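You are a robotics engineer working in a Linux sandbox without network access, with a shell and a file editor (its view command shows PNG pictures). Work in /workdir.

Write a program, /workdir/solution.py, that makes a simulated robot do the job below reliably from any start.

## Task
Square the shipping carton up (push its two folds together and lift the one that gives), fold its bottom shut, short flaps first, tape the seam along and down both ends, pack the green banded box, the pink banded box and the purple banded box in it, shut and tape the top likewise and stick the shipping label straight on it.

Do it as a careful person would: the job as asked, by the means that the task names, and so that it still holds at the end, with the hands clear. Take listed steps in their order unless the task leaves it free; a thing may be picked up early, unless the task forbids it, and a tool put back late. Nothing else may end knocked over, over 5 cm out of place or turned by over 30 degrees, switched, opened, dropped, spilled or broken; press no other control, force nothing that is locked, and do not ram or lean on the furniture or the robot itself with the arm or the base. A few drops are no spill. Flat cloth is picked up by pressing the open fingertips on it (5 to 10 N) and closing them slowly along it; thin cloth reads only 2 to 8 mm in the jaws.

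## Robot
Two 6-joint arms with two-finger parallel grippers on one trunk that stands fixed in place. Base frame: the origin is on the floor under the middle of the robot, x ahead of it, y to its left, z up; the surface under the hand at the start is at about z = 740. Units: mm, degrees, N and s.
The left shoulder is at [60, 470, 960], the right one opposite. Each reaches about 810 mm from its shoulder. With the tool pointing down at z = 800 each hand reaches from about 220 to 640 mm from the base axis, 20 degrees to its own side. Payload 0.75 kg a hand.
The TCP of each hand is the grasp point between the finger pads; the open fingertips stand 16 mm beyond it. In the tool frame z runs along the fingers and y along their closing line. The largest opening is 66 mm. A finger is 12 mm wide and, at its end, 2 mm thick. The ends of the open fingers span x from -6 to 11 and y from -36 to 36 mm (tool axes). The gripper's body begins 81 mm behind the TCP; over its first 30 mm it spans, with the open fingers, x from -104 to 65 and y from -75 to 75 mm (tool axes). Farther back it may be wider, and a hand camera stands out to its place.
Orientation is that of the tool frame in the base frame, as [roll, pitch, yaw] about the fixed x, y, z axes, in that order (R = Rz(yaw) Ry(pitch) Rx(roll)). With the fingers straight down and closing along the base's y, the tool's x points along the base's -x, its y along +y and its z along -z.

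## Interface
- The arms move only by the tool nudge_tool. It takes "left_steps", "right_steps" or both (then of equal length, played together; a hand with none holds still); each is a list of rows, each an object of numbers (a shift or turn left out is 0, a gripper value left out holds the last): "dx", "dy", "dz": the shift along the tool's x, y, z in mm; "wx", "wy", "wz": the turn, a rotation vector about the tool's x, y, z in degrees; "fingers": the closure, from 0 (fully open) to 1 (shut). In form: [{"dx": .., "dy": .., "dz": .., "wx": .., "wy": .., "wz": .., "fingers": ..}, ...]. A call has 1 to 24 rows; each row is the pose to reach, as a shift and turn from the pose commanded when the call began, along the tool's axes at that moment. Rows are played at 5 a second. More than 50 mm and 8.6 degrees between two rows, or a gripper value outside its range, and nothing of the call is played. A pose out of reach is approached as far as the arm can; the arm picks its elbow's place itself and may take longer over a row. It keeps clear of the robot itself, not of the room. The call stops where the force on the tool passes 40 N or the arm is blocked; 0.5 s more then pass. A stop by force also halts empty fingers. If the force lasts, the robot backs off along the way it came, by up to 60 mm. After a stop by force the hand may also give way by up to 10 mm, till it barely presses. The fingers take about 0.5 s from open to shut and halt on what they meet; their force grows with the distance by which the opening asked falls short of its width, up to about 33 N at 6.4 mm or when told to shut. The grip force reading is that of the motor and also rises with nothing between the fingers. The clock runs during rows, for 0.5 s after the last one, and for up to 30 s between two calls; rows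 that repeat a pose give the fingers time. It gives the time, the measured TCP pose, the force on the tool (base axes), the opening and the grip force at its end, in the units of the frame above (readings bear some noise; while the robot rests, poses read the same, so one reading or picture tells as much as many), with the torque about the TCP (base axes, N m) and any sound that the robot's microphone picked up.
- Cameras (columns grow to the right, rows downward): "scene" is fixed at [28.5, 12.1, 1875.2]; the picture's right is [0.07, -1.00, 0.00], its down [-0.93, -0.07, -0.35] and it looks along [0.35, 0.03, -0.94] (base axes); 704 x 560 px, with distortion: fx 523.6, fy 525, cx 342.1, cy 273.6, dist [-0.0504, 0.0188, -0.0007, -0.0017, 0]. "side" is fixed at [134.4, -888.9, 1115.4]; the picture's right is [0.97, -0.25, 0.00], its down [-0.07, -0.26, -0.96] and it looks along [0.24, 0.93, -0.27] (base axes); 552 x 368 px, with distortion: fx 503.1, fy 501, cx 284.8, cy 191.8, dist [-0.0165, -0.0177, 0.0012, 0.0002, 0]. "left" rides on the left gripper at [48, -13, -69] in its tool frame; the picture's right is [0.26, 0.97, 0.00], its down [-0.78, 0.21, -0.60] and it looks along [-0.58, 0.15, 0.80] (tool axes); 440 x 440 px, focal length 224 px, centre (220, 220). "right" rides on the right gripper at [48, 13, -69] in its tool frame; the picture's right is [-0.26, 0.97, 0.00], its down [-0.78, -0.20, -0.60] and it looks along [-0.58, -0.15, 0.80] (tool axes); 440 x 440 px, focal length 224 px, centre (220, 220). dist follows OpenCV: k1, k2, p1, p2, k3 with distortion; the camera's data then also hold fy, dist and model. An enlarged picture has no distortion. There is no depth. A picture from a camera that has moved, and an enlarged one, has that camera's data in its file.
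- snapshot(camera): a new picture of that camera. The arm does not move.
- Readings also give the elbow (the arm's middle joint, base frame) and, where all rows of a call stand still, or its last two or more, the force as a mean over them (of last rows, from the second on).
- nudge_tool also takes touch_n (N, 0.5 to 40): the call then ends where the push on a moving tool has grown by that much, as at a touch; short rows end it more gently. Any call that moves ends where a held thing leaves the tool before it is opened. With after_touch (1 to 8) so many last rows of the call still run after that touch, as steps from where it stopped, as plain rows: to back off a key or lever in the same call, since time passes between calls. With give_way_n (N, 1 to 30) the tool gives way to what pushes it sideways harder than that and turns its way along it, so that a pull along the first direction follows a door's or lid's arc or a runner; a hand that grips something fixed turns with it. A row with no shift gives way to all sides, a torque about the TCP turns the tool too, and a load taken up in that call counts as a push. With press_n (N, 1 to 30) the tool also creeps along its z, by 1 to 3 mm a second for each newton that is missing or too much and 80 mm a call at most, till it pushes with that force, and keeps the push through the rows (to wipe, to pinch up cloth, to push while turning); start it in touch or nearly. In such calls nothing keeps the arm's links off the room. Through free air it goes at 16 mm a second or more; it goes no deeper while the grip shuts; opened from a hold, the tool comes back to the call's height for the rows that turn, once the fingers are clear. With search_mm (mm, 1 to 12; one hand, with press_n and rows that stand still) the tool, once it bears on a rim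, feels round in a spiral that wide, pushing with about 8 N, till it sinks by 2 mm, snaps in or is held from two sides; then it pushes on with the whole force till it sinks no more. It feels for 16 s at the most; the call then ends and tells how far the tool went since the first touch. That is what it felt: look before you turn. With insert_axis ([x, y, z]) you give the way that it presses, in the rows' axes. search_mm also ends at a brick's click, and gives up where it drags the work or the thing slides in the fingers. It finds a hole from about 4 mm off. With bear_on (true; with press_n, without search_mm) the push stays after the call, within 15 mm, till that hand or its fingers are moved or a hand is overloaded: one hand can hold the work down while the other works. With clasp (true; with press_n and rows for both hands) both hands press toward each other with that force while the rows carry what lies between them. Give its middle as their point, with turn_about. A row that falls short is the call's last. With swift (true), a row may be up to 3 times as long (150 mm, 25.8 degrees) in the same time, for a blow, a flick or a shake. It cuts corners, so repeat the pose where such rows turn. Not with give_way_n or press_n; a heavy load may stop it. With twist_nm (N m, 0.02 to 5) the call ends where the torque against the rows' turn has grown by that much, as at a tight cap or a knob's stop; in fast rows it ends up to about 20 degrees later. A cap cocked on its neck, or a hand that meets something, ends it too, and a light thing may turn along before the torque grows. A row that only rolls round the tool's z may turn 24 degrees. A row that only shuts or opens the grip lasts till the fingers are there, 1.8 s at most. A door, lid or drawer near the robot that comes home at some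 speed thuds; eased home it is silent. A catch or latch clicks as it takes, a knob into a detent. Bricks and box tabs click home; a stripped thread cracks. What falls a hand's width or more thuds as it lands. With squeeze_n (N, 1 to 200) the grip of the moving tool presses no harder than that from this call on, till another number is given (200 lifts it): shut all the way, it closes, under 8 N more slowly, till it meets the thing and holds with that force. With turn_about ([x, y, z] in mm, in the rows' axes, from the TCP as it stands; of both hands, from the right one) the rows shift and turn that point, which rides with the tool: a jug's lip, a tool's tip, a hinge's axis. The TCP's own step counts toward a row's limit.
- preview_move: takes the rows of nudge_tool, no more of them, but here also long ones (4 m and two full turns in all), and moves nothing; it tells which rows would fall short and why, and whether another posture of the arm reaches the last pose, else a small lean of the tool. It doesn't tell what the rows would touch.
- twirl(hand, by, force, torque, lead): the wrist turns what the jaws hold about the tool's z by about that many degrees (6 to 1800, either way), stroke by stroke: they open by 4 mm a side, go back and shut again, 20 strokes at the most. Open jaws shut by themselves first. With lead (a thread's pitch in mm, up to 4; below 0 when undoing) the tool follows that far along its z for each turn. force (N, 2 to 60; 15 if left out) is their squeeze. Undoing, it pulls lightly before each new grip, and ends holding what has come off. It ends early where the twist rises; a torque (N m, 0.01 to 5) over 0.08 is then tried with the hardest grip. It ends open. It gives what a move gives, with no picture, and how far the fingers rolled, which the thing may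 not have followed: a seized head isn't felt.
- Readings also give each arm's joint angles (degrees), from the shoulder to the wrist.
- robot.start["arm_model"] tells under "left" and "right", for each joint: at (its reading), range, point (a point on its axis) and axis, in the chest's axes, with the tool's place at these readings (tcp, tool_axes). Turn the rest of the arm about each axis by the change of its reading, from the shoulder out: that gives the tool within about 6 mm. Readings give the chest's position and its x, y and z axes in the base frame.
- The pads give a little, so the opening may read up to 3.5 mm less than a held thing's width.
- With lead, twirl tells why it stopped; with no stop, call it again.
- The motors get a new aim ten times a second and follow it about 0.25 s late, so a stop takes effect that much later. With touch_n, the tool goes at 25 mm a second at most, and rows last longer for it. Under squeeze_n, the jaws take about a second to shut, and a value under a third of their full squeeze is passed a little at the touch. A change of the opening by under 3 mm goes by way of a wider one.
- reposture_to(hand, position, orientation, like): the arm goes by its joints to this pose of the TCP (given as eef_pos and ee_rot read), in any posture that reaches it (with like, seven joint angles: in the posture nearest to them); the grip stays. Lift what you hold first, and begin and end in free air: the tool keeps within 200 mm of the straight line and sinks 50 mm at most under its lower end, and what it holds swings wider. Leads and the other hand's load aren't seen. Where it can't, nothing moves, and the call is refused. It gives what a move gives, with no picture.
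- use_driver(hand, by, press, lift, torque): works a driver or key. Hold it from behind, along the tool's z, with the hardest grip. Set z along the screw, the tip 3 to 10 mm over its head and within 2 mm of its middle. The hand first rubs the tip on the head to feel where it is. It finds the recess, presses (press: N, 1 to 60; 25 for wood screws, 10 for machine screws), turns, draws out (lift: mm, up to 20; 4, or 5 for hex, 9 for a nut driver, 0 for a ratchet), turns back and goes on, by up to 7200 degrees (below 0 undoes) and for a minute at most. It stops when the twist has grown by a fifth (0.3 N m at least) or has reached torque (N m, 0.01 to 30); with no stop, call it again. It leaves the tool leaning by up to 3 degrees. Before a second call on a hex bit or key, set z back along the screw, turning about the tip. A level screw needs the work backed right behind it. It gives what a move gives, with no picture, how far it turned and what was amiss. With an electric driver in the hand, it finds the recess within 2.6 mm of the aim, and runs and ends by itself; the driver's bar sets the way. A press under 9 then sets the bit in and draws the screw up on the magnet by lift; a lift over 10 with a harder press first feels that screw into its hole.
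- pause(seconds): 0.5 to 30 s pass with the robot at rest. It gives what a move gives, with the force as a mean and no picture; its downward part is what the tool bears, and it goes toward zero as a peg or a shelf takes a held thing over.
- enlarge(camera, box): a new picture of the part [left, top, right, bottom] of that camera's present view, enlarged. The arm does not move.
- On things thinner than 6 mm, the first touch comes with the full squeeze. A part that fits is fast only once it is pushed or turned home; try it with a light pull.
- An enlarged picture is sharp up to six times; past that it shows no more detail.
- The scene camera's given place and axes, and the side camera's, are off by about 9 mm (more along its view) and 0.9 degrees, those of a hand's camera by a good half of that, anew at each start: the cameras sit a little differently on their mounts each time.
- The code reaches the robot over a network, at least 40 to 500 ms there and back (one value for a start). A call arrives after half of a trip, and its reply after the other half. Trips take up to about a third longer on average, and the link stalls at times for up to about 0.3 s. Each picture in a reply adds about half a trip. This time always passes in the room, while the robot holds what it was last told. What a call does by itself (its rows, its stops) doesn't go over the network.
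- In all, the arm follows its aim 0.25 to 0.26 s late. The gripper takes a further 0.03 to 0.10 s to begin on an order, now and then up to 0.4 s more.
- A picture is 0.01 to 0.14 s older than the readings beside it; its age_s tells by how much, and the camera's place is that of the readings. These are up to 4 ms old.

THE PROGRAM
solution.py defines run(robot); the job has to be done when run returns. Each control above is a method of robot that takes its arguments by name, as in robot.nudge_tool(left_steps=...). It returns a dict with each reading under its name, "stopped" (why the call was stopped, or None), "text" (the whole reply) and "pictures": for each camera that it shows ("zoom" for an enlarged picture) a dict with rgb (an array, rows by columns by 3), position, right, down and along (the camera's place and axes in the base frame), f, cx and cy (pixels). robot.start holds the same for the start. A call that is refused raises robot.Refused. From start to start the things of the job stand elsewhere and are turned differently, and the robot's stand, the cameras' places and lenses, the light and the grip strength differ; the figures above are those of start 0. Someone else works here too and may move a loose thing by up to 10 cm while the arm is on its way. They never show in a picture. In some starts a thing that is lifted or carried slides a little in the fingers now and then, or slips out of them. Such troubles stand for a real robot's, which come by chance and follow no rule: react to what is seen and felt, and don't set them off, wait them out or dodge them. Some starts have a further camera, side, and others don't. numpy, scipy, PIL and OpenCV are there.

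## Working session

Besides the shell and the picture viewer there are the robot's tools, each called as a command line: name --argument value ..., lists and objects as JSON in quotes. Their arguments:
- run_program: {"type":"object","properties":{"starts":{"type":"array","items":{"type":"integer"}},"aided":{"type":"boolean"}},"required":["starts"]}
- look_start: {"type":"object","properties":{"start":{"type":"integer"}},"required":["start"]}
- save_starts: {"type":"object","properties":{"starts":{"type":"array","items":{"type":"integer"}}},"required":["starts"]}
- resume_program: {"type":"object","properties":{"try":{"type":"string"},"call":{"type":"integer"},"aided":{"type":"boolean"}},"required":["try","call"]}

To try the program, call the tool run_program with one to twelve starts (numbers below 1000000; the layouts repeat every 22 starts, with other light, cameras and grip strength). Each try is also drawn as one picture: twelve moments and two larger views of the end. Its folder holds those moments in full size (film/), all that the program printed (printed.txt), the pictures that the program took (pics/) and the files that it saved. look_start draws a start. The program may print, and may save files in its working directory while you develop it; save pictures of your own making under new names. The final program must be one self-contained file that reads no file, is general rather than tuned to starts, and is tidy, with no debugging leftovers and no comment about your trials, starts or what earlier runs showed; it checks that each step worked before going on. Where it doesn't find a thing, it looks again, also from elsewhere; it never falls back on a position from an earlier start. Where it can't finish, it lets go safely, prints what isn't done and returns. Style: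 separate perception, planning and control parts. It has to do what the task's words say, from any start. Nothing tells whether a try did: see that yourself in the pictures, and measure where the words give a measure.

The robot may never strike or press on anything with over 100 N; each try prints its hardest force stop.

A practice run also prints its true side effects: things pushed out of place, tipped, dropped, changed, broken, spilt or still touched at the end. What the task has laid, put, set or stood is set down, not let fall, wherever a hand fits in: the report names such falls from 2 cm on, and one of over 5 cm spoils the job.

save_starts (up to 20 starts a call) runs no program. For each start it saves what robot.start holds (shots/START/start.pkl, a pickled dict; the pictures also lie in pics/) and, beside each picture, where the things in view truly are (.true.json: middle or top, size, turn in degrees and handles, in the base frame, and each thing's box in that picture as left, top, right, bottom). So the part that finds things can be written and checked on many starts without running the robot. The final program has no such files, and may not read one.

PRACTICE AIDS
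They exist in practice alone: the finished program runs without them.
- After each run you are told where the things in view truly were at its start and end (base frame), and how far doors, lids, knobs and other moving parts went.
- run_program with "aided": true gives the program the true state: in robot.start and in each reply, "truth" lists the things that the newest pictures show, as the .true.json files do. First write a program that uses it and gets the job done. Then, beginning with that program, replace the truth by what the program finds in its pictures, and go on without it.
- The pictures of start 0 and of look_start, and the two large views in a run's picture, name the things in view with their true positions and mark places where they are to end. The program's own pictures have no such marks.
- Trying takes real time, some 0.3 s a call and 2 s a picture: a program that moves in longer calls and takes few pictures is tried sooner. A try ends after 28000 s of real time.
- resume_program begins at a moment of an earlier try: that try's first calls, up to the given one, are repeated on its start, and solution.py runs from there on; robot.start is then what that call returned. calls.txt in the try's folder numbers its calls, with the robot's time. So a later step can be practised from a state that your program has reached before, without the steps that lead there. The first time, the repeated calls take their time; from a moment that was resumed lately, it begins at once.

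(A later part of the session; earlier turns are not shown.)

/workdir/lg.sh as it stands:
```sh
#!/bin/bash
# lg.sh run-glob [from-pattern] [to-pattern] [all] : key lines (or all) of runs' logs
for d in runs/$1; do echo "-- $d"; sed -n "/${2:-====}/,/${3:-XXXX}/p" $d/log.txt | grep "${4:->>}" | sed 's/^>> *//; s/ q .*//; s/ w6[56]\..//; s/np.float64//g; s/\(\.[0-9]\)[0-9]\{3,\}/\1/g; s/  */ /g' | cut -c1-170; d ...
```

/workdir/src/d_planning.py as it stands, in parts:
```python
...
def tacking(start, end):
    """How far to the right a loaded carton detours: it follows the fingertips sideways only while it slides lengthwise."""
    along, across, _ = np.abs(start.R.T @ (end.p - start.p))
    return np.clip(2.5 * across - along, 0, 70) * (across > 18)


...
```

run_program --starts '[215,216,217,218]' --aided true

```text
start 215: the program ran to its end; ended at 1374 s after 727 calls; force stops 0; side effects: none; picture: runs/084_start215/film.png
truly, at the start (base frame, mm): shipping carton middle [361.0, 95.0, 742.0], turned -85.0 degrees; green banded box middle [473.0, 508.0, 800.0], turned -172.0 degrees; shipping carton inside top [302.0, 90.0, 826.0], turned -85.0 degrees; pink banded box middle [491.0, 410.0, 800.0], turned -170.0 degrees; purple banded box middle [509.0, 311.0, 800.0], turned -168.0 degrees; shipping label middle [413.0, -406.0, 821.0], turned -86.0 degrees; shipping carton back wall middle [375.0, -69.0, 751.0], turned to 178.0 degrees (shut 90.0, open 0.0); shipping carton back bottom flap middle [269.0, -79.0, 751.0], turned to 0.0 degrees (shut 90.0, open 0.0); shipping carton right wall middle [378.0, -107.0, 745.0], turned to 2.0 degrees (shut 90.0, open 0.0); shipping carton right bottom flap middle [276.0, -116.0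, 745.0], turned to -0.0 degrees (shut 90.0, open 0.0); shipping carton back top flap middle [481.0, -60.0, 751.0], turned to 0.0 degrees (shut 90.0, open 0.0); shipping carton front bottom flap middle [254.0, 86.0, 742.0], turned to 0.0 degrees (shut 90.0, open 0.0); shipping carton left wall middle [357.0, 132.0, 749.0], turned to 2.0 degrees (shut 90.0, open 0.0); shipping carton left bottom flap middle [255.0, 123.0, 749.0], turned to 0.0 degrees (shut 90.0, open 0.0); shipping carton front top flap middle [467.0, 104.0, 742.0], turned to 0.0 degrees (shut 90.0, open 0.0); red tape gun middle [401.0, -264.0, 775.0], turned 9.0 degrees
truly, at the end (base frame, mm): shipping carton middle [411.0, 43.0, 806.0], turned -36.0 degrees; green banded box middle [429.0, -66.0, 801.0], turned -124.0 degrees; shipping carton inside top [361.0, -25.0, 748.0], turned -36.0 degrees; pink banded box middle [294.0, 22.0, 801.0], turned -127.0 degrees; purple banded box middle [359.0, -28.0, 797.0], turned -126.0 degrees; shipping label middle [335.0, -57.0, 873.0], turned 54.0 degrees; label feeder middle [441.0, -404.0, 783.0], turned -86.0 degrees; shipping carton back top flap middle [336.0, -60.0, 871.0], turned to 90.0 degrees (shut 90.0, open 0.0); red tape gun middle [408.0, -254.0, 775.0], turned 10.0 degrees; shipping carton right top flap middle [426.0, -72.0, 867.0], turned to 89.8 degrees (shut 90.0, open 0.0); tape gun board middle [425.0, -335.0, 743.0], turned -86.0 degrees; shipping carton back wall middle [312.0, -94.0, 806.0], turned to 90.1 degrees (shut 90.0, open 0.0); shipping carton left top flap middle [297.0, 22.0, 867.0], turned to 89.8 degrees (shut 90.0, open 0.0); shipping carton front top flap middle [386.0, 9.0, 871.0], turned to 90.1 degrees (shut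 90.0, open 0.0); shipping carton right wall middle [460.0, -97.0, 806.0], turned to 89.9 degrees (shut 90.0, open 0.0); goods board middle [491.0, 410.0, 743.0], turned -170.0 degrees
truly, parts that move: shipping carton back wall turns from 90 (shut) to 0 (open) degrees: 178 at the start, 45 to 178 on the way, 90.1 at the end; shipping carton back bottom flap turns from 90 (shut) to 0 (open) degrees: 0 at the start, 0 to 90.7 on the way, 90 at the end; shipping carton right wall turns from 90 (shut) to 0 (open) degrees: 2 at the start, 2 to 135 on the way, 89.9 at the end; shipping carton right bottom flap turns from 90 (shut) to 0 (open) degrees: -0 at the start, -0 to 156.4 on the way, 89.7 at the end; shipping carton back top flap turns from 90 (shut) to 0 (open) degrees: 0 at the start, -1.5 to 90.3 on the way, 90 at the end; shipping carton front bottom flap turns from 90 (shut) to 0 (open) degrees: 0 at the start, 0 to 90.7 on the way, 90 at the end; shipping carton left wall turns from 90 (shut) to 0 (open) degrees: 2 at the start, 2 to 135 on the way, 89.9 at the end; shipping carton left bottom flap turns from 90 (shut) to 0 (open) degrees: 0 at the start, 0 to 157.4 on the way, 89.7 at the end
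Setback: it slipped out of the fingers
Setback: it slipped out of the fingers

start 216: the program ran to its end; ended at 1316 s after 713 calls; force stops 0; side effects: none; picture: runs/084_start216/film.png
truly, at the start (base frame, mm): shipping carton middle [370.0, 98.0, 742.0], turned -74.0 degrees; green banded box middle [460.0, 396.0, 800.0], turned -100.0 degrees; shipping carton inside top [314.0, 82.0, 826.0], turned -74.0 degrees; pink banded box middle [560.0, 382.0, 800.0], turned -98.0 degrees; purple banded box middle [659.0, 369.0, 800.0], turned -96.0 degrees; shipping label middle [411.0, -421.0, 821.0], turned -90.0 degrees; shipping carton back bottom flap middle [313.0, -90.0, 751.0], turned to -0.0 degrees (shut 90.0, open 0.0); shipping carton back wall middle [415.0, -60.0, 751.0], turned to 178.0 degrees (shut 90.0, open 0.0); shipping carton front bottom flap middle [267.0, 69.0, 742.0], turned to 0.0 degrees (shut 90.0, open 0.0); shipping carton left bottom flap middle [261.0, 106.0, 749.0], turned to 0.0 degrees (shut 90.0, open 0.0); shipping carton left wall middle [360.0, 134.0, 749.0], turned to 2.0 degrees (shut 90.0, open 0.0); red tape gun middle [409.0, -279.0, 775.0], turned 5.0 degrees; shipping carton back top flap middle [518.0, -31.0, 751.0], turned to 0.0 degrees (shut 90.0, open 0.0); shipping carton front top flap middle [472.0, 128.0, 742.0], turned to 0.0 degrees (shut 90.0, open 0.0); shipping carton left top flap middle [458.0, 163.0, 749.0], turned to 0.0 degrees (shut 90.0, open 0.0); tape gun board middle [426.0, -351.0, 743.0], turned -90.0 degrees
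truly, at the end (base frame, mm): shipping carton middle [419.0, 42.0, 806.0], turned -38.0 degrees; green banded box middle [436.0, -74.0, 801.0], turned 53.0 degrees; shipping carton inside top [367.0, -24.0, 748.0], turned -38.0 degrees; pink banded box middle [303.0, 25.0, 801.0], turned 52.0 degrees; purple banded box middle [370.0, -26.0, 797.0], turned 51.0 degrees; shipping label middle [341.0, -54.0, 873.0], turned 53.0 degrees; label feeder middle [438.0, -420.0, 783.0], turned -90.0 degrees; red tape gun middle [415.0, -273.0, 775.0], turned 5.0 degrees; shipping carton back top flap middle [343.0, -59.0, 871.0], turned to 89.9 degrees (shut 90.0, open 0.0); shipping carton right top flap middle [431.0, -75.0, 867.0], turned to 89.8 degrees (shut 90.0, open 0.0); tape gun board middle [426.0, -351.0, 743.0], turned -90.0 degrees; shipping carton left top flap middle [306.0, 25.0, 867.0], turned to 89.8 degrees (shut 90.0, open 0.0); shipping carton back wall middle [317.0, -92.0, 806.0], turned to 91.1 degrees (shut 90.0, open 0.0); shipping carton front top flap middle [393.0, 9.0, 871.0], turned to 90.1 degrees (shut 90.0, open 0.0); shipping carton left wall middle [272.0, 50.0, 806.0], turned to 88.9 degrees (shut 90.0, open 0.0); shipping carton right wall middle [464.0, -100.0, 806.0], turned to 88.9 degrees (shut 90.0, open 0.0)
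truly, parts that move: shipping carton back bottom flap turns from 90 (shut) to 0 (open) degrees: -0 at the start, -0.1 to 90.3 on the way, 90 at the end; shipping carton back wall turns from 90 (shut) to 0 (open) degrees: 178 at the start, 45 to 178 on the way, 91.1 at the end; shipping carton front bottom flap turns from 90 (shut) to 0 (open) degrees: 0 at the start, 0 to 90.3 on the way, 90 at the end; shipping carton left bottom flap turns from 90 (shut) to 0 (open) degrees: 0 at the start, 0 to 149.1 on the way, 89.7 at the end; shipping carton left wall turns from 90 (shut) to 0 (open) degrees: 2 at the start, 2 to 135 on the way, 88.9 at the end; shipping carton back top flap turns from 90 (shut) to 0 (open) degrees: 0 at the start, -1.5 to 90.3 on the way, 89.9 at the end; shipping carton front top flap turns from 90 (shut) to 0 (open) degrees: 0 at the start, -0.5 to 90.3 on the way, 90.1 at the end; shipping carton left top flap turns from 90 (shut) to 0 (open) degrees: 0 at the start, 0 to 99.2 on the way, 89.8 at the end

start 217: the program ran to its end; ended at 1442 s after 775 calls; force stops 0; side effects: none; picture: runs/084_start217/film.png
truly, at the start (base frame, mm): green banded box middle [526.0, 365.0, 800.0], turned -25.0 degrees; shipping carton inside top [319.0, 113.0, 826.0], turned -90.0 degrees; pink banded box middle [566.0, 457.0, 800.0], turned -23.0 degrees; purple banded box middle [606.0, 549.0, 800.0], turned -21.0 degrees; shipping label middle [413.0, -417.0, 821.0], turned -90.0 degrees; shipping carton back wall middle [378.0, -52.0, 751.0], turned to 178.0 degrees (shut 90.0, open 0.0); shipping carton back bottom flap middle [271.0, -52.0, 751.0], turned to 0.0 degrees (shut 90.0, open 0.0); shipping carton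 right wall middle [378.0, -90.0, 745.0], turned to 2.0 degrees (shut 90.0, open 0.0); shipping carton right bottom flap middle [275.0, -90.0, 745.0], turned to -0.0 degrees (shut 90.0, open 0.0); shipping carton back top flap middle [485.0, -52.0, 751.0], turned to 0.0 degrees (shut 90.0, open 0.0); shipping carton front bottom flap middle [271.0, 113.0, 742.0], turned to 0.0 degrees (shut 90.0, open 0.0); shipping carton left wall middle [378.0, 150.0, 749.0], turned to 2.0 degrees (shut 90.0, open 0.0); shipping carton left bottom flap middle [275.0, 151.0, 749.0], turned to 0.0 degrees (shut 90.0, open 0.0); shipping carton front top flap middle [485.0, 113.0, 742.0], turned to 0.0 degrees (shut 90.0, open 0.0); shipping carton left top flap middle [481.0, 150.0, 749.0], turned to 0.0 degrees (shut 90.0, open 0.0); red tape gun middle [411.0, -275.0, 775.0], turned 5.0 degrees
truly, at the end (base frame, mm): shipping carton middle [410.0, 40.0, 806.0], turned -35.0 degrees; green banded box middle [430.0, -73.0, 801.0], turned 55.0 degrees; shipping carton inside top [362.0, -29.0, 748.0], turned -35.0 degrees; pink banded box middle [287.0, 22.0, 801.0], turned 54.0 degrees; purple banded box middle [360.0, -26.0, 797.0], turned 55.0 degrees; shipping label middle [333.0, -60.0, 873.0], turned 55.0 degrees; label feeder middle [439.0, -417.0, 783.0], turned -90.0 degrees; shipping carton back top flap middle [333.0, -61.0, 871.0], turned to 89.9 degrees (shut 90.0, open 0.0); red tape gun middle [415.0, -268.0, 775.0], turned 4.0 degrees; shipping carton right top flap middle [426.0, -72.0, 867.0], turned to 89.8 degrees (shut 90.0, open 0.0); tape gun board middle [428.0, -347.0, 743.0], turned -90.0 degrees; shipping carton back wall middle [309.0, -95.0, 806.0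], turned to 88.0 degrees (shut 90.0, open 0.0); shipping carton left top flap middle [293.0, 17.0, 867.0], turned to 89.8 degrees (shut 90.0, open 0.0); shipping carton front top flap middle [386.0, 5.0, 871.0], turned to 90.1 degrees (shut 90.0, open 0.0); shipping carton right wall middle [460.0, -97.0, 806.0], turned to 92.0 degrees (shut 90.0, open 0.0); shipping carton left wall middle [259.0, 42.0, 806.0], turned to 92.0 degrees (shut 90.0, open 0.0)
truly, parts that move: shipping carton back wall turns from 90 (shut) to 0 (open) degrees: 178 at the start, 45 to 178 on the way, 88 at the end; shipping carton back bottom flap turns from 90 (shut) to 0 (open) degrees: 0 at the start, 0 to 90.4 on the way, 90 at the end; shipping carton right wall turns from 90 (shut) to 0 (open) degrees: 2 at the start, 2 to 135 on the way, 92 at the end; shipping carton right bottom flap turns from 90 (shut) to 0 (open) degrees: -0 at the start, -0 to 151.5 on the way, 89.7 at the end; shipping carton back top flap turns from 90 (shut) to 0 (open) degrees: 0 at the start, -1.5 to 90.3 on the way, 89.9 at the end; shipping carton front bottom flap turns from 90 (shut) to 0 (open) degrees: 0 at the start, 0 to 90.4 on the way, 90 at the end; shipping carton left wall turns from 90 (shut) to 0 (open) degrees: 2 at the start, 2 to 135 on the way, 92 at the end; shipping carton left bottom flap turns from 90 (shut) to 0 (open) degrees: 0 at the start, 0 to 156.5 on the way, 89.7 at the end
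Setback: the carton cannot be brought into place
Setback: the carton cannot be brought into place

start 218: the program ran to its end; ended at 1336 s after 742 calls; force stops 0; side effects: none; picture: runs/084_start218/film.png
truly, at the start (base frame, mm): shipping carton middle [412.0, 102.0, 742.0], turned -80.0 degrees; green banded box middle [566.0, 355.0, 800.0], turned 83.0 degrees; shipping carton inside top [354.0, 92.0, 826.0], turned -80.0 degrees; pink banded box middle [466.0, 363.0, 800.0], turned 85.0 degrees; purple banded box middle [366.0, 371.0, 800.0], turned 87.0 degrees; shipping label middle [433.0, -405.0, 821.0], turned -76.0 degrees; shipping carton back bottom flap middle [336.0, -79.0, 752.0], turned to 0.0 degrees (shut 90.0, open 0.0); shipping carton back wall middle [441.0, -60.0, 752.0], turned to 178.0 degrees (shut 90.0, open 0.0); shipping carton right bottom flap middle [347.0, -115.0, 745.0], turned to -0.0 degrees (shut 90.0, open 0.0); shipping carton front bottom flap middle [307.0, 83.0, 742.0], turned to 0.0 degrees (shut 90.0, open 0.0); shipping carton left bottom flap middle [304.0, 121.0, 749.0], turned to 0.0 degrees (shut 90.0, open 0.0); shipping carton left wall middle [405.0, 139.0, 749.0], turned to 2.0 degrees (shut 90.0, open 0.0); shipping carton back top flap middle [546.0, -41.0, 752.0], turned to 0.0 degrees (shut 90.0, open 0.0); shipping carton right top flap middle [549.0, -79.0, 745.0], turned to 0.1 degrees (shut 90.0, open 0.0); red tape gun middle [397.0, -268.0, 775.0], turned 19.0 degrees; shipping carton front top flap middle [517.0, 121.0, 742.0], turned to 0.0 degrees (shut 90.0, open 0.0)
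truly, at the end (base frame, mm): shipping carton middle [409.0, 43.0, 806.0], turned -35.0 degrees; green banded box middle [426.0, -68.0, 801.0], turned -125.0 degrees; shipping carton inside top [361.0, -25.0, 748.0], turned -35.0 degrees; pink banded box middle [289.0, 26.0, 801.0], turned -126.0 degrees; purple banded box middle [359.0, -22.0, 797.0], turned -125.0 degrees; shipping label middle [338.0, -57.0, 873.0], turned 55.0 degrees; red tape gun middle [404.0, -261.0, 775.0], turned 9.0 degrees; shipping carton back top flap middle [336.0, -60.0, 871.0], turned to 89.9 degrees (shut 90.0, open 0.0); label feeder middle [458.0, -399.0, 783.0], turned -76.0 degrees; shipping carton right top flap middle [426.0, -71.0, 867.0], turned to 89.8 degrees (shut 90.0, open 0.0); tape gun board middle [430.0, -334.0, 743.0], turned -76.0 degrees; shipping carton back wall middle [312.0, -94.0, 806.0], turned to 89.9 degrees (shut 90.0, open 0.0); shipping carton left top flap middle [295.0, 21.0, 867.0], turned to 89.8 degrees (shut 90.0, open 0.0); goods board middle [466.0, 363.0, 743.0], turned 85.0 degrees; shipping carton right wall middle [460.0, -96.0, 806.0], turned to 90.1 degrees (shut 90.0, open 0.0); shipping carton front top flap middle [385.0, 9.0, 871.0], turned to 90.0 degrees (shut 90.0, open 0.0)
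truly, parts that move: shipping carton back bottom flap turns from 90 (shut) to 0 (open) degrees: 0 at the start, -1.1 to 90.5 on the way, 90 at the end; shipping carton back wall turns from 90 (shut) to 0 (open) degrees: 178 at the start, 45 to 178 on the way, 89.9 at the end; shipping carton right bottom flap turns from 90 (shut) to 0 (open) degrees: -0 at the start, -0 to 154.9 on the way, 89.7 at the end; shipping carton front bottom flap turns from 90 (shut) to 0 (open) degrees: 0 at the start, -1.4 to 90.5 on the way, 90 at the end; shipping carton left bottom flap turns from 90 (shut) to 0 (open) degrees: 0 at the start, 0 to 151.7 on the way, 89.7 at the end; shipping carton left wall turns from 90 (shut) to 0 (open) degrees: 2 at the start, 2 to 135 on the way, 90.1 at the end; shipping carton back top flap turns from 90 (shut) to 0 (open) degrees: 0 at the start, -1.5 to 90.3 on the way, 89.9 at the end; shipping carton right top flap turns from 90 (shut) to 0 (open) degrees: 0.1 at the start, -0 to 98.8 on the way, 89.8 at the end
Setback: it slipped out of the fingers
```

```bash
cd /workdir; ./lg.sh '084*' '==== green' XXXX '====\|RESULT\|SETBACK\|NOTE\|!! #' | cut -c1-130
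```

```text
-- runs/084_start215
==== green #256 t580
RESULT wanted [-10.6 84.8 0.5] left [ 3. -0.5 -0.2] 4
SETBACK it slipped out of the fingers
==== pink #314 t659
SETBACK it slipped out of the fingers
==== c3 #359 t720
RESULT shove [70. 0. 0.]
RESULT wanted [70. 0. -0.] left [-26.8 -1.6 3.2] 35
RESULT wanted [26.8 1.6 -3.1] left [-5.2 -4.3 1. ] 9
RESULT shoved
==== purple #388 t763
RESULT wanted [-62.3 8.4 1.1] left [24.7 -3.1 -0.7] 27
==== c3 #431 t823
RESULT shove [70. 0. 0.]
RESULT wanted [70. 0.1 0. ] left [-39.3 -9.7 5.1] 54
RESULT wanted [39. 9.3 -5.1] left [-16.2 -5.5 3.3] 26
RESULT shoved
==== top #462 t866
RESULT wanted [-78.5 8.6 -2.6] left [49.4 -2. -0.5] 51
RESULT wanted [-49.2 1.9 0.6] left [22.8 -2.5 0.4] 24
==== c4 #519 t982
RESULT wanted [ -33.1 -123.1 55.4] left [ 5.4 2.7 -1. ] 9
RESULT shove [30. 45. 0.]
RESULT wanted [30. 45. -0.] left [ -5.1 -17.7 2.9] 26
RESULT wanted [ 5.2 17.7 -2.9] left [ -5.1 -18.4 2.7] 26
RESULT wanted [ 5.3 18.3 -2.7] left [ 3.5 -8.5 1.1] 12
RESULT shoved
==== seal2 #579 t1079
RESULT wanted [-38.8 -39.1 -0. ] left [ 8.8 1. -2.9] 17
==== label #680 t1286
-- runs/084_start216
==== green #262 t579
RESULT wanted [-13.8 85.2 0.9] left [ 1.9 -0.8 -1.3] 5
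==== pink #304 t634
==== c3 #335 t672
RESULT shove [70. 0. 0.]
RESULT wanted [70. -0. -0.] left [-26.9 -1.7 2. ] 32
RESULT wanted [26.9 1.7 -2.1] left [-7.1 -3.2 -0. ] 8
RESULT shoved
==== purple #365 t714
RESULT wanted [-62.4 6.4 2.7] left [24.1 -2.8 -0.9] 27
==== c3 #411 t776
RESULT shove [70. 0. 0.]
RESULT wanted [70. 0. -0.] left [-38.6 -6.7 3.5] 48
RESULT wanted [38.6 6.7 -3.5] left [-17. -4.9 1.8] 22
RESULT shoved
==== top #444 t821
RESULT wanted [-77.1 7.6 -0.8] left [48.6 -0.5 -1.7] 53
RESULT wanted [-48.5 1.1 1.6] left [24.4 -2.8 -1.3] 28
==== c4 #496 t929
RESULT wanted [ -24.9 -124.9 52.4] left [ 5.9 4. -1.9] 12
RESULT shove [30. 45. 0.]
RESULT wanted [30. 45. 0.] left [ -0.9 -12.1 1.6] 16
RESULT shoved
==== seal2 #528 t978
RESULT wanted [-34.6 -38.1 0.7] left [14.7 8.8 -4.4] 29
RESULT wanted [-14.8 -8.8 4.4] left [14. 7.6 -5.1] 29
RESULT wanted [-14.1 -7.6 5.2] left [14.6 5.9 -5.3] 30
==== label #660 t1223
-- runs/084_start217
==== green #246 t557
RESULT wanted [-9.3 85.3 -1.3] left [3.2 1.4 1.5] 7
==== pink #291 t618
==== c3 #322 t659
RESULT shove [70. 0. 0.]
RESULT wanted [70.1 0. 0. ] left [-28.7 -4.7 4.3] 40
RESULT wanted [28.8 4.7 -4.3] left [-7.1 -2.2 4.6] 19
RESULT shoved
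==== purple #351 t702
RESULT wanted [-64.3 2.5 -5.2] left [28.5 -0.7 2.2] 34
RESULT wanted [-28.5 0.7 -2.1] left [10.9 -0.8 2.8] 18
==== c3 #408 t788
RESULT shove [70. 0. 0.]
RESULT wanted [70. 0.1 -0. ] left [-38.3 -8.4 5.3] 53
RESULT wanted [38.3 8.4 -5.3] left [-14.8 -5.6 4.9] 29
RESULT wanted [14.6 5.7 -4.9] left [-14.9 -5.1 4.9] 29
SETBACK the carton cannot be brought into place
RESULT wanted [14.8 4.9 -4.9] left [-14.9 -4.8 4.8] 28
RESULT wanted [14.8 4.7 -4.8] left [-15. -4.6 4.9] 28
RESULT wanted [14.7 4.7 -4.8] left [-14.8 -4.8 4.8] 28
SETBACK the carton cannot be brought into place
RESULT shoved
==== top #502 t923
RESULT wanted [-65.7 5.3 -7.6] left [41.8 -1.6 0.8] 44
RESULT wanted [-41.8 1.6 -0.9] left [19.8 -2.8 2.7] 27
==== c4 #558 t1039
RESULT wanted [ -21.9 -123.3 50.1] left [ 3.5 -0.9 1.6] 8
RESULT shove [30. 45. 0.]
RESULT wanted [30.1 44.9 0. ] left [ -2.2 -15.7 4. ] 26
RESULT wanted [ 2.1 16.1 -4.2] left [ -1. -13.8 5.1] 27
RESULT wanted [ 0.8 14. -5.1] left [ -2.4 -10.8 5.7] 26
RESULT shoved
==== seal2 #617 t1135
RESULT wanted [-31.1 -33.5 -7.3] left [ 7.5 1.2 -1.9] 13
==== label #724 t1348
-- runs/084_start218
==== green #257 t561
RESULT wanted [-10.2 84.6 0. ] left [3.2 0.7 0.5] 5
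==== pink #302 t618
==== c3 #333 t655
RESULT shove [70. 0. 0.]
RESULT wanted [70. 0. -0.] left [-29.5 -5.8 3.9] 40
RESULT wanted [29.5 5.6 -3.8] left [-6.7 -4.6 2.7] 15
RESULT shoved
==== purple #365 t698
RESULT wanted [-64.3 5.1 -2.1] left [29.8 -1.5 -0.1] 30
RESULT wanted [-29.7 1.7 0.1] left [ 9.6 -1.1 0.7] 11
==== c3 #422 t774
RESULT shove [70. 0. 0.]
RESULT wanted [70. -0. -0.] left [-39.8 -9.8 4.9] 54
RESULT wanted [39.9 9.6 -4.8] left [-16.4 -6.9 3. ] 26
RESULT shoved
==== top #454 t816
RESULT wanted [-63.1 8.1 -3.7] left [38.6 -2.8 -0.3] 40
RESULT wanted [-38.5 2.8 0.3] left [17.4 -1.2 0.3] 18
==== c4 #510 t926
RESULT wanted [ -19.8 -127. 51.8] left [ 3.2 6.4 -1.2] 10
RESULT shove [30. 45. 0.]
RESULT wanted [30. 45. 0.] left [ -3.8 -13.2 1.6] 18
RESULT shoved
==== seal2 #539 t972
RESULT wanted [-29.2 -38.3 -0.3] left [13.8 13.3 -3.7] 29
RESULT wanted [-13.8 -13.2 3.7] left [ 7.5 2. -2.3] 14
SETBACK it slipped out of the fingers
RESULT wanted [-7.3 -2. 2.4] left [ 6.3 1.9 -2.7] 14
==== label #691 t1250
```

```bash
cd /workdir && sed -i 's/ \* (across > 18)/ * (across > 10)/' src/d_planning.py && grep -n "across > " src/d_planning.py && ./final.sh && cp solution.py old/final_085.py && rm -rf old/src_085 && cp -r src old/src_085; diff old/final_082.py solution.py
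```

```text
210:    return np.clip(2.5 * across - along, 0, 70) * (across > 10)
2185 lines; longest 125 over 125: 0
[]
354a355
> SHADOWLESS = ANY_COLOUR - 0.2                # all colours, with brightness counting for less than hue
518,520c519,525
<     guesses = ((0, 0, 0, 0, 0), (0, 0, 6, 6, 0), (0, 0, 6, -6, 0), (0, 0, 10, 14, 0))
<     fits = [refine(view, model, guess, (4, 2, 8, 10, 4), ANY_COLOUR, (6, 4, 2, 1.5)) for guess in guesses]
<     return max(fits, key=lambda seen: round(seen.fitting * 12))
---
>     fits = []
>     for turn, drop, roll in block((0, 10, 22, 34, -10), (0, 8), (0, 6, -6)):        # it turns about the fingertips
>         guess = (turn / 4, -roll / 4, drop - turn / 8, turn, roll)
>         fits.append(refine(view, model, guess, (15, 8, 15, 25, 10), SHADOWLESS, (10, 7, 5, 3, 2)))
>         if fits[-1].fitting > 0.94:
>             break
>     return max(fits, key=lambda seen: seen.fitting)
538,543d542
< def locate_packed_box(view, frame):
<     """Find the band of a box that should stand at this frame."""
<     guess = vec(*frame.p[:2], heading(frame.R[:, 0]))
<     return locate(view, standing_on(frame.p[2], BOX_TOP), guess, (10, 10, 3), 21, 4, ANY_COLOUR)
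< 
< 
580a580,581
> RIM_SPOTS = block((-67, -35, -23, 0, 23, 35, 67), (-22, 22), (0,))      # where a box's top is sampled
> INNER_SPOTS = block((-44, -37, -20, 0, 20, 37, 44), (-8, 0, 8), (0,))   # and where, if flaps may hide its rim
583,585c584,585
< def unlikeness(logs, view, colour, place, grid=np.zeros((1, 3))):
<     """How unlike the top of the box with this band the picture is at a place, for each shift of a grid."""
<     spots = block((-67, -35, -23, 0, 23, 35, 67), (-22, 22), (0,))
---
> def unlikeness(logs, view, colour, place, grid=np.zeros((1, 3)), spots=RIM_SPOTS):
>     """How unlike the top of the box with this band (or with none) the picture is at a place, for each shift of a grid."""
589c589
<         plain = seen - np.outer(np.abs(spots[:, 0]) < BAND, BAND_TONES[colour] * vividness)
---
>         plain = seen - np.outer(np.abs(spots[:, 0]) < BAND, BAND_TONES.get(colour, np.zeros(3)) * vividness)
618a619,627
> def box_stands_at(view, colour, frame):
>     """Whether this box is seen to stand about at this frame, with its band uppermost."""
>     guess = vec(*frame.p[:2], heading(frame.R[:, 0]))
>     seen = locate(view, standing_on(frame.p[2], BOX_TOP), guess, (10, 10, 3), 21, 4, ANY_COLOUR)
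>     logs = view.tint(ANY_COLOUR)
>     banded, plain = (unlikeness(logs, view, band, seen.numbers, spots=INNER_SPOTS)[0] for band in (colour, None))
>     return seen.sure(0.3, 0.5) and banded < plain
> 
> 
877a887,892
> def tacking(start, end):
>     """How far to the right a loaded carton detours: it follows the fingertips sideways only while it slides lengthwise."""
>     along, across, _ = np.abs(start.R.T @ (end.p - start.p))
>     return np.clip(2.5 * across - along, 0, 70) * (across > 10)
> 
> 
1617,1618c1632,1633
<         motion = self.motion
<         force, lift, creep = (6, 10, 0.02) if all(colour in self.things for colour in SLOTS) else (9, 4, 0.09)
---
>         motion, loaded = self.motion, any(colour not in self.things for colour in SLOTS)
>         force, lift, creep = (9, 4, 0.09) if loaded else (6, 10, 0.02)
1622a1638,1639
>         detour = pose.R @ X * -tacking(pose, end) * loaded
>         way = [pose.toward(end, t).shifted(detour * 2 * min(t, 1 - t)) for t in np.linspace(0, 1, 5)]
1624,1625c1641
<         motion.together([carrying(pose.toward(end, t), force, lift=lift) for t in np.linspace(0, 1, 5)],
<                         step=10, turn=4, free=False)
---
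>         motion.together([carrying(frame, force, lift=lift) for frame in way], step=10, turn=4, free=False)
1996,1997c2012
<         seen = locate_packed_box(self.eyes.scene(pose.p, 220), pose @ slot_frame(SLOTS[colour], 15))
<         if not seen.sure(0.3, 0.5):
---
>         if not box_stands_at(self.eyes.scene(pose.p, 220), colour, pose @ slot_frame(SLOTS[colour], 15)):
2027,2029c2042,2045
<         if seen.sure(0.25, 0.6):
<             self.held_box = colour, slid(grip, seen.numbers)
<         return seen.sure(0.25, 0.52)
---
>         if not seen.sure(0.25, 0.72):
>             return False
>         self.held_box = colour, slid(grip, seen.numbers)
>         return BOX_GRIP.gap(self.held_box[1])[1] < 15
2038a2055,2058
> 
>         def look():
>             if not self.check_box():
>                 raise Trouble("the box sits askew in the fingers")
2041,2042c2061
<         if not self.check_box():
<             raise Trouble("the box sits askew in the fingers")
---
>         look()
2047c2066
<             self.check_box()
---
>             look()
2052c2071
<         self.check_box()
---
>         look()
```

run_program --starts '[220,221,222,223,224,225,226,227,228,229,230,231]'

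```text
start 220: the program ran to its end; ended at 1099 s after 563 calls; force stops 0; side effects: none; picture: runs/085_start220/film.png
truly, at the start (base frame, mm): shipping carton middle [338.0, 125.0, 742.0], turned -53.0 degrees; green banded box middle [474.0, 477.0, 800.0], turned -113.0 degrees; shipping carton inside top [291.0, 90.0, 826.0], turned -53.0 degrees; pink banded box middle [567.0, 441.0, 800.0], turned -111.0 degrees; purple banded box middle [660.0, 405.0, 800.0], turned -109.0 degrees; shipping label middle [406.0, -404.0, 821.0], turned -88.0 degrees; shipping carton front bottom flap middle [253.0, 61.0, 742.0], turned to 0.0 degrees (shut 90.0, open 0.0); shipping carton left bottom flap middle [234.0, 93.0, 749.0], turned to 0.0 degrees (shut 90.0, open 0.0); shipping carton back bottom flap middle [352.0, -71.0, 751.0], turned to 0.0 degrees (shut 90.0, open 0.0); shipping carton left wall middle [316.0, 155.0, 749.0], turned to 2.0 degrees (shut 90.0, open 0.0); shipping carton left top flap middle [398.0, 217.0, 749.0], turned to 0.0 degrees (shut 90.0, open 0.0); shipping carton back wall middle [437.0, -7.0, 751.0], turned to 178.0 degrees (shut 90.0, open 0.0); shipping carton right bottom flap middle [378.0, -99.0, 745.0], turned to -0.0 degrees (shut 90.0, open 0.0); shipping carton front top flap middle [424.0, 189.0, 742.0], turned to 0.0 degrees (shut 90.0, open 0.0); shipping carton back top flap middle [522.0, 57.0, 751.0], turned to 0.0 degrees (shut 90.0, open 0.0); red tape gun middle [399.0, -262.0, 775.0], turned 7.0 degrees
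truly, at the end (base frame, mm): shipping carton middle [394.0, 43.0, 806.0], turned -33.0 degrees; green banded box middle [417.0, -69.0, 801.0], turned -122.0 degrees; shipping carton inside top [348.0, -27.0, 748.0], turned -33.0 degrees; pink banded box middle [275.0, 20.0, 801.0], turned -123.0 degrees; purple banded box middle [341.0, -33.0, 797.0], turned -123.0 degrees; shipping label middle [320.0, -59.0, 873.0], turned 57.0 degrees; shipping carton back top flap middle [324.0, -63.0, 871.0], turned to 90.0 degrees (shut 90.0, open 0.0); label feeder middle [432.0, -403.0, 783.0], turned -88.0 degrees; red tape gun middle [398.0, -252.0, 775.0], turned 8.0 degrees; shipping carton right top flap middle [414.0, -71.0, 867.0], turned to 89.8 degrees (shut 90.0, open 0.0); shipping carton back wall middle [301.0, -98.0, 806.0], turned to 89.9 degrees (shut 90.0, open 0.0); tape gun board middle [418.0, -333.0, 743.0], turned -88.0 degrees; shipping carton left top flap middle [280.0, 16.0, 867.0], turned to 89.8 degrees (shut 90.0, open 0.0); shipping carton front top flap middle [371.0, 8.0, 871.0], turned to 90.1 degrees (shut 90.0, open 0.0); shipping carton right wall middle [449.0, -94.0, 806.0], turned to 90.1 degrees (shut 90.0, open 0.0); shipping carton left wall middle [245.0, 39.0, 806.0], turned to 90.1 degrees (shut 90.0, open 0.0)
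truly, parts that move: shipping carton front bottom flap turns from 90 (shut) to 0 (open) degrees: 0 at the start, -0.9 to 90.5 on the way, 90 at the end; shipping carton left bottom flap turns from 90 (shut) to 0 (open) degrees: 0 at the start, 0 to 147.6 on the way, 89.7 at the end; shipping carton back bottom flap turns from 90 (shut) to 0 (open) degrees: 0 at the start, -0.7 to 90.5 on the way, 90 at the end; shipping carton left wall turns from 90 (shut) to 0 (open) degrees: 2 at the start, 2 to 135 on the way, 90.1 at the end; shipping carton left top flap turns from 90 (shut) to 0 (open) degrees: 0 at the start, 0 to 99.7 on the way, 89.8 at the end; shipping carton back wall turns from 90 (shut) to 0 (open) degrees: 178 at the start, 45 to 178 on the way, 89.9 at the end; shipping carton right bottom flap turns from 90 (shut) to 0 (open) degrees: -0 at the start, -0 to 153.3 on the way, 89.7 at the end; shipping carton front top flap turns from 90 (shut) to 0 (open) degrees: 0 at the start, -1 to 90.3 on the way, 90.1 at the end
Setback: it slipped out of the fingers
The carton is packed, taped and labelled.

start 221: the program ran to its end; ended at 1066 s after 552 calls; force stops 0; side effects: none; picture: runs/085_start221/film.png
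truly, at the start (base frame, mm): green banded box middle [400.0, 465.0, 800.0], turned -107.0 degrees; shipping carton inside top [419.0, 113.0, 826.0], turned -90.0 degrees; pink banded box middle [496.0, 440.0, 800.0], turned -105.0 degrees; purple banded box middle [593.0, 414.0, 800.0], turned -103.0 degrees; shipping label middle [513.0, -417.0, 821.0], turned -90.0 degrees; shipping carton back bottom flap middle [371.0, -52.0, 751.0], turned to 0.0 degrees (shut 90.0, open 0.0); shipping carton right bottom flap middle [375.0, -90.0, 745.0], turned to -0.0 degrees (shut 90.0, open 0.0); shipping carton back wall middle [478.0, -52.0, 751.0], turned to 178.0 degrees (shut 90.0, open 0.0); shipping carton right wall middle [478.0, -90.0, 745.0], turned to 2.0 degrees (shut 90.0, open 0.0); shipping carton front bottom flap middle [371.0, 113.0, 742.0], turned to 0.0 degrees (shut 90.0, open 0.0); shipping carton left bottom flap middle [375.0, 150.0, 749.0], turned to 0.0 degrees (shut 90.0, open 0.0); shipping carton back top flap middle [585.0, -52.0, 751.0], turned to 0.0 degrees (shut 90.0, open 0.0); shipping carton left wall middle [478.0, 150.0, 749.0], turned to 2.0 degrees (shut 90.0, open 0.0); red tape gun middle [511.0, -275.0, 775.0], turned 5.0 degrees; shipping carton front top flap middle [585.0, 113.0, 742.0], turned to 0.0 degrees (shut 90.0, open 0.0); shipping carton left top flap middle [581.0, 150.0, 749.0], turned to 0.0 degrees (shut 90.0, open 0.0)
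truly, at the end (base frame, mm): shipping carton middle [396.0, 49.0, 806.0], turned -33.0 degrees; shipping carton inside top [350.0, -22.0, 748.0], turned -33.0 degrees; pink banded box middle [276.0, 28.0, 801.0], turned -123.0 degrees; purple banded box middle [346.0, -17.0, 797.0], turned -123.0 degrees; shipping label middle [329.0, -56.0, 873.0], turned 57.0 degrees; shipping carton back top flap middle [327.0, -57.0, 871.0], turned to 90.0 degrees (shut 90.0, open 0.0); shipping carton right top flap middle [417.0, -65.0, 867.0], turned to 89.8 degrees (shut 90.0, open 0.0); shipping carton back wall middle [304.0, -93.0, 806.0], turned to 90.2 degrees (shut 90.0, open 0.0); shipping carton left top flap middle [283.0, 22.0, 867.0], turned to 89.8 degrees (shut 90.0, open 0.0); shipping carton front top flap middle [373.0, 14.0, 871.0], turned to 90.1 degrees (shut 90.0, open 0.0); shipping carton right wall middle [452.0, -88.0, 806.0], turned to 89.8 degrees (shut 90.0, open 0.0); label feeder middle [539.0, -417.0, 783.0], turned -90.0 degrees; red tape gun middle [523.0, -266.0, 775.0], turned 5.0 degrees; shipping carton left wall middle [248.0, 44.0, 806.0], turned to 89.8 degrees (shut 90.0, open 0.0); tape gun board middle [528.0, -347.0, 743.0], turned -90.0 degrees; goods board middle [496.0, 440.0, 743.0], turned -105.0 degrees
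truly, parts that move: shipping carton back bottom flap turns from 90 (shut) to 0 (open) degrees: 0 at the start, -1.5 to 90.5 on the way, 90 at the end; shipping carton right bottom flap turns from 90 (shut) to 0 (open) degrees: -0 at the start, -0 to 143.3 on the way, 89.7 at the end; shipping carton back wall turns from 90 (shut) to 0 (open) degrees: 178 at the start, 45 to 178 on the way, 90.2 at the end; shipping carton right wall turns from 90 (shut) to 0 (open) degrees: 2 at the start, 2 to 135 on the way, 89.8 at the end; shipping carton front bottom flap turns from 90 (shut) to 0 (open) degrees: 0 at the start, -1.4 to 90.5 on the way, 90 at the end; shipping carton left bottom flap turns from 90 (shut) to 0 (open) degrees: 0 at the start, 0 to 153.9 on the way, 89.7 at the end; shipping carton back top flap turns from 90 (shut) to 0 (open) degrees: 0 at the start, -1.5 to 90.3 on the way, 90 at the end; shipping carton left wall turns from 90 (shut) to 0 (open) degrees: 2 at the start, 2 to 135 on the way, 89.8 at the end
The carton is packed, taped and labelled.

start 222: the program ran to its end; ended at 1014 s after 532 calls; force stops 0; side effects: none; picture: runs/085_start222/film.png
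truly, at the start (base frame, mm): shipping carton middle [350.0, 129.0, 742.0], turned -85.0 degrees; green banded box middle [384.0, 347.0, 800.0], turned -16.0 degrees; shipping carton inside top [292.0, 124.0, 826.0], turned -85.0 degrees; pink banded box middle [408.0, 444.0, 800.0], turned -14.0 degrees; purple banded box middle [432.0, 541.0, 800.0], turned -12.0 degrees; shipping label middle [402.0, -398.0, 821.0], turned -96.0 degrees; shipping carton back bottom flap middle [259.0, -44.0, 751.0], turned to 0.0 degrees (shut 90.0, open 0.0); shipping carton back wall middle [365.0, -35.0, 751.0], turned to 178.0 degrees (shut 90.0, open 0.0); shipping carton right bottom flap middle [266.0, -82.0, 745.0], turned to -0.0 degrees (shut 90.0, open 0.0); shipping carton front bottom flap middle [244.0, 120.0, 742.0], turned to 0.0 degrees (shut 90.0, open 0.0); shipping carton right wall middle [368.0, -73.0, 745.0], turned to 2.0 degrees (shut 90.0, open 0.0); shipping carton left bottom flap middle [245.0, 158.0, 749.0], turned to 0.0 degrees (shut 90.0, open 0.0); shipping carton left wall middle [347.0, 167.0, 749.0], turned to 2.0 degrees (shut 90.0, open 0.0); shipping carton back top flap middle [471.0, -26.0, 751.0], turned to 0.0 degrees (shut 90.0, open 0.0); shipping carton front top flap middle [456.0, 139.0, 742.0], turned to 0.0 degrees (shut 90.0, open 0.0); shipping carton left top flap middle [449.0, 176.0, 749.0], turned to 0.0 degrees (shut 90.0, open 0.0)
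truly, at the end (base frame, mm): shipping carton middle [392.0, 44.0, 806.0], turned -36.0 degrees; green banded box middle [415.0, -67.0, 801.0], turned 56.0 degrees; shipping carton inside top [342.0, -25.0, 748.0], turned -36.0 degrees; pink banded box middle [279.0, 24.0, 801.0], turned 55.0 degrees; purple banded box middle [345.0, -26.0, 797.0], turned 55.0 degrees; shipping label middle [319.0, -57.0, 873.0], turned 56.0 degrees; label feeder middle [428.0, -401.0, 783.0], turned -96.0 degrees; shipping carton back top flap middle [323.0, -63.0, 871.0], turned to 90.0 degrees (shut 90.0, open 0.0); shipping carton right top flap middle [409.0, -74.0, 867.0], turned to 89.8 degrees (shut 90.0, open 0.0); red tape gun middle [426.0, -240.0, 775.0], turned 0.0 degrees; shipping carton back wall middle [298.0, -97.0, 806.0], turned to 92.3 degrees (shut 90.0, open 0.0); tape gun board middle [424.0, -330.0, 743.0], turned -96.0 degrees; shipping carton left top flap middle [281.0, 21.0, 867.0], turned to 89.8 degrees (shut 90.0, open 0.0); goods board middle [408.0, 444.0, 743.0], turned -14.0 degrees; shipping carton front top flap middle [367.0, 10.0, 871.0], turned to 90.1 degrees (shut 90.0, open 0.0); shipping carton right wall middle [444.0, -98.0, 806.0], turned to 87.7 degrees (shut 90.0, open 0.0)
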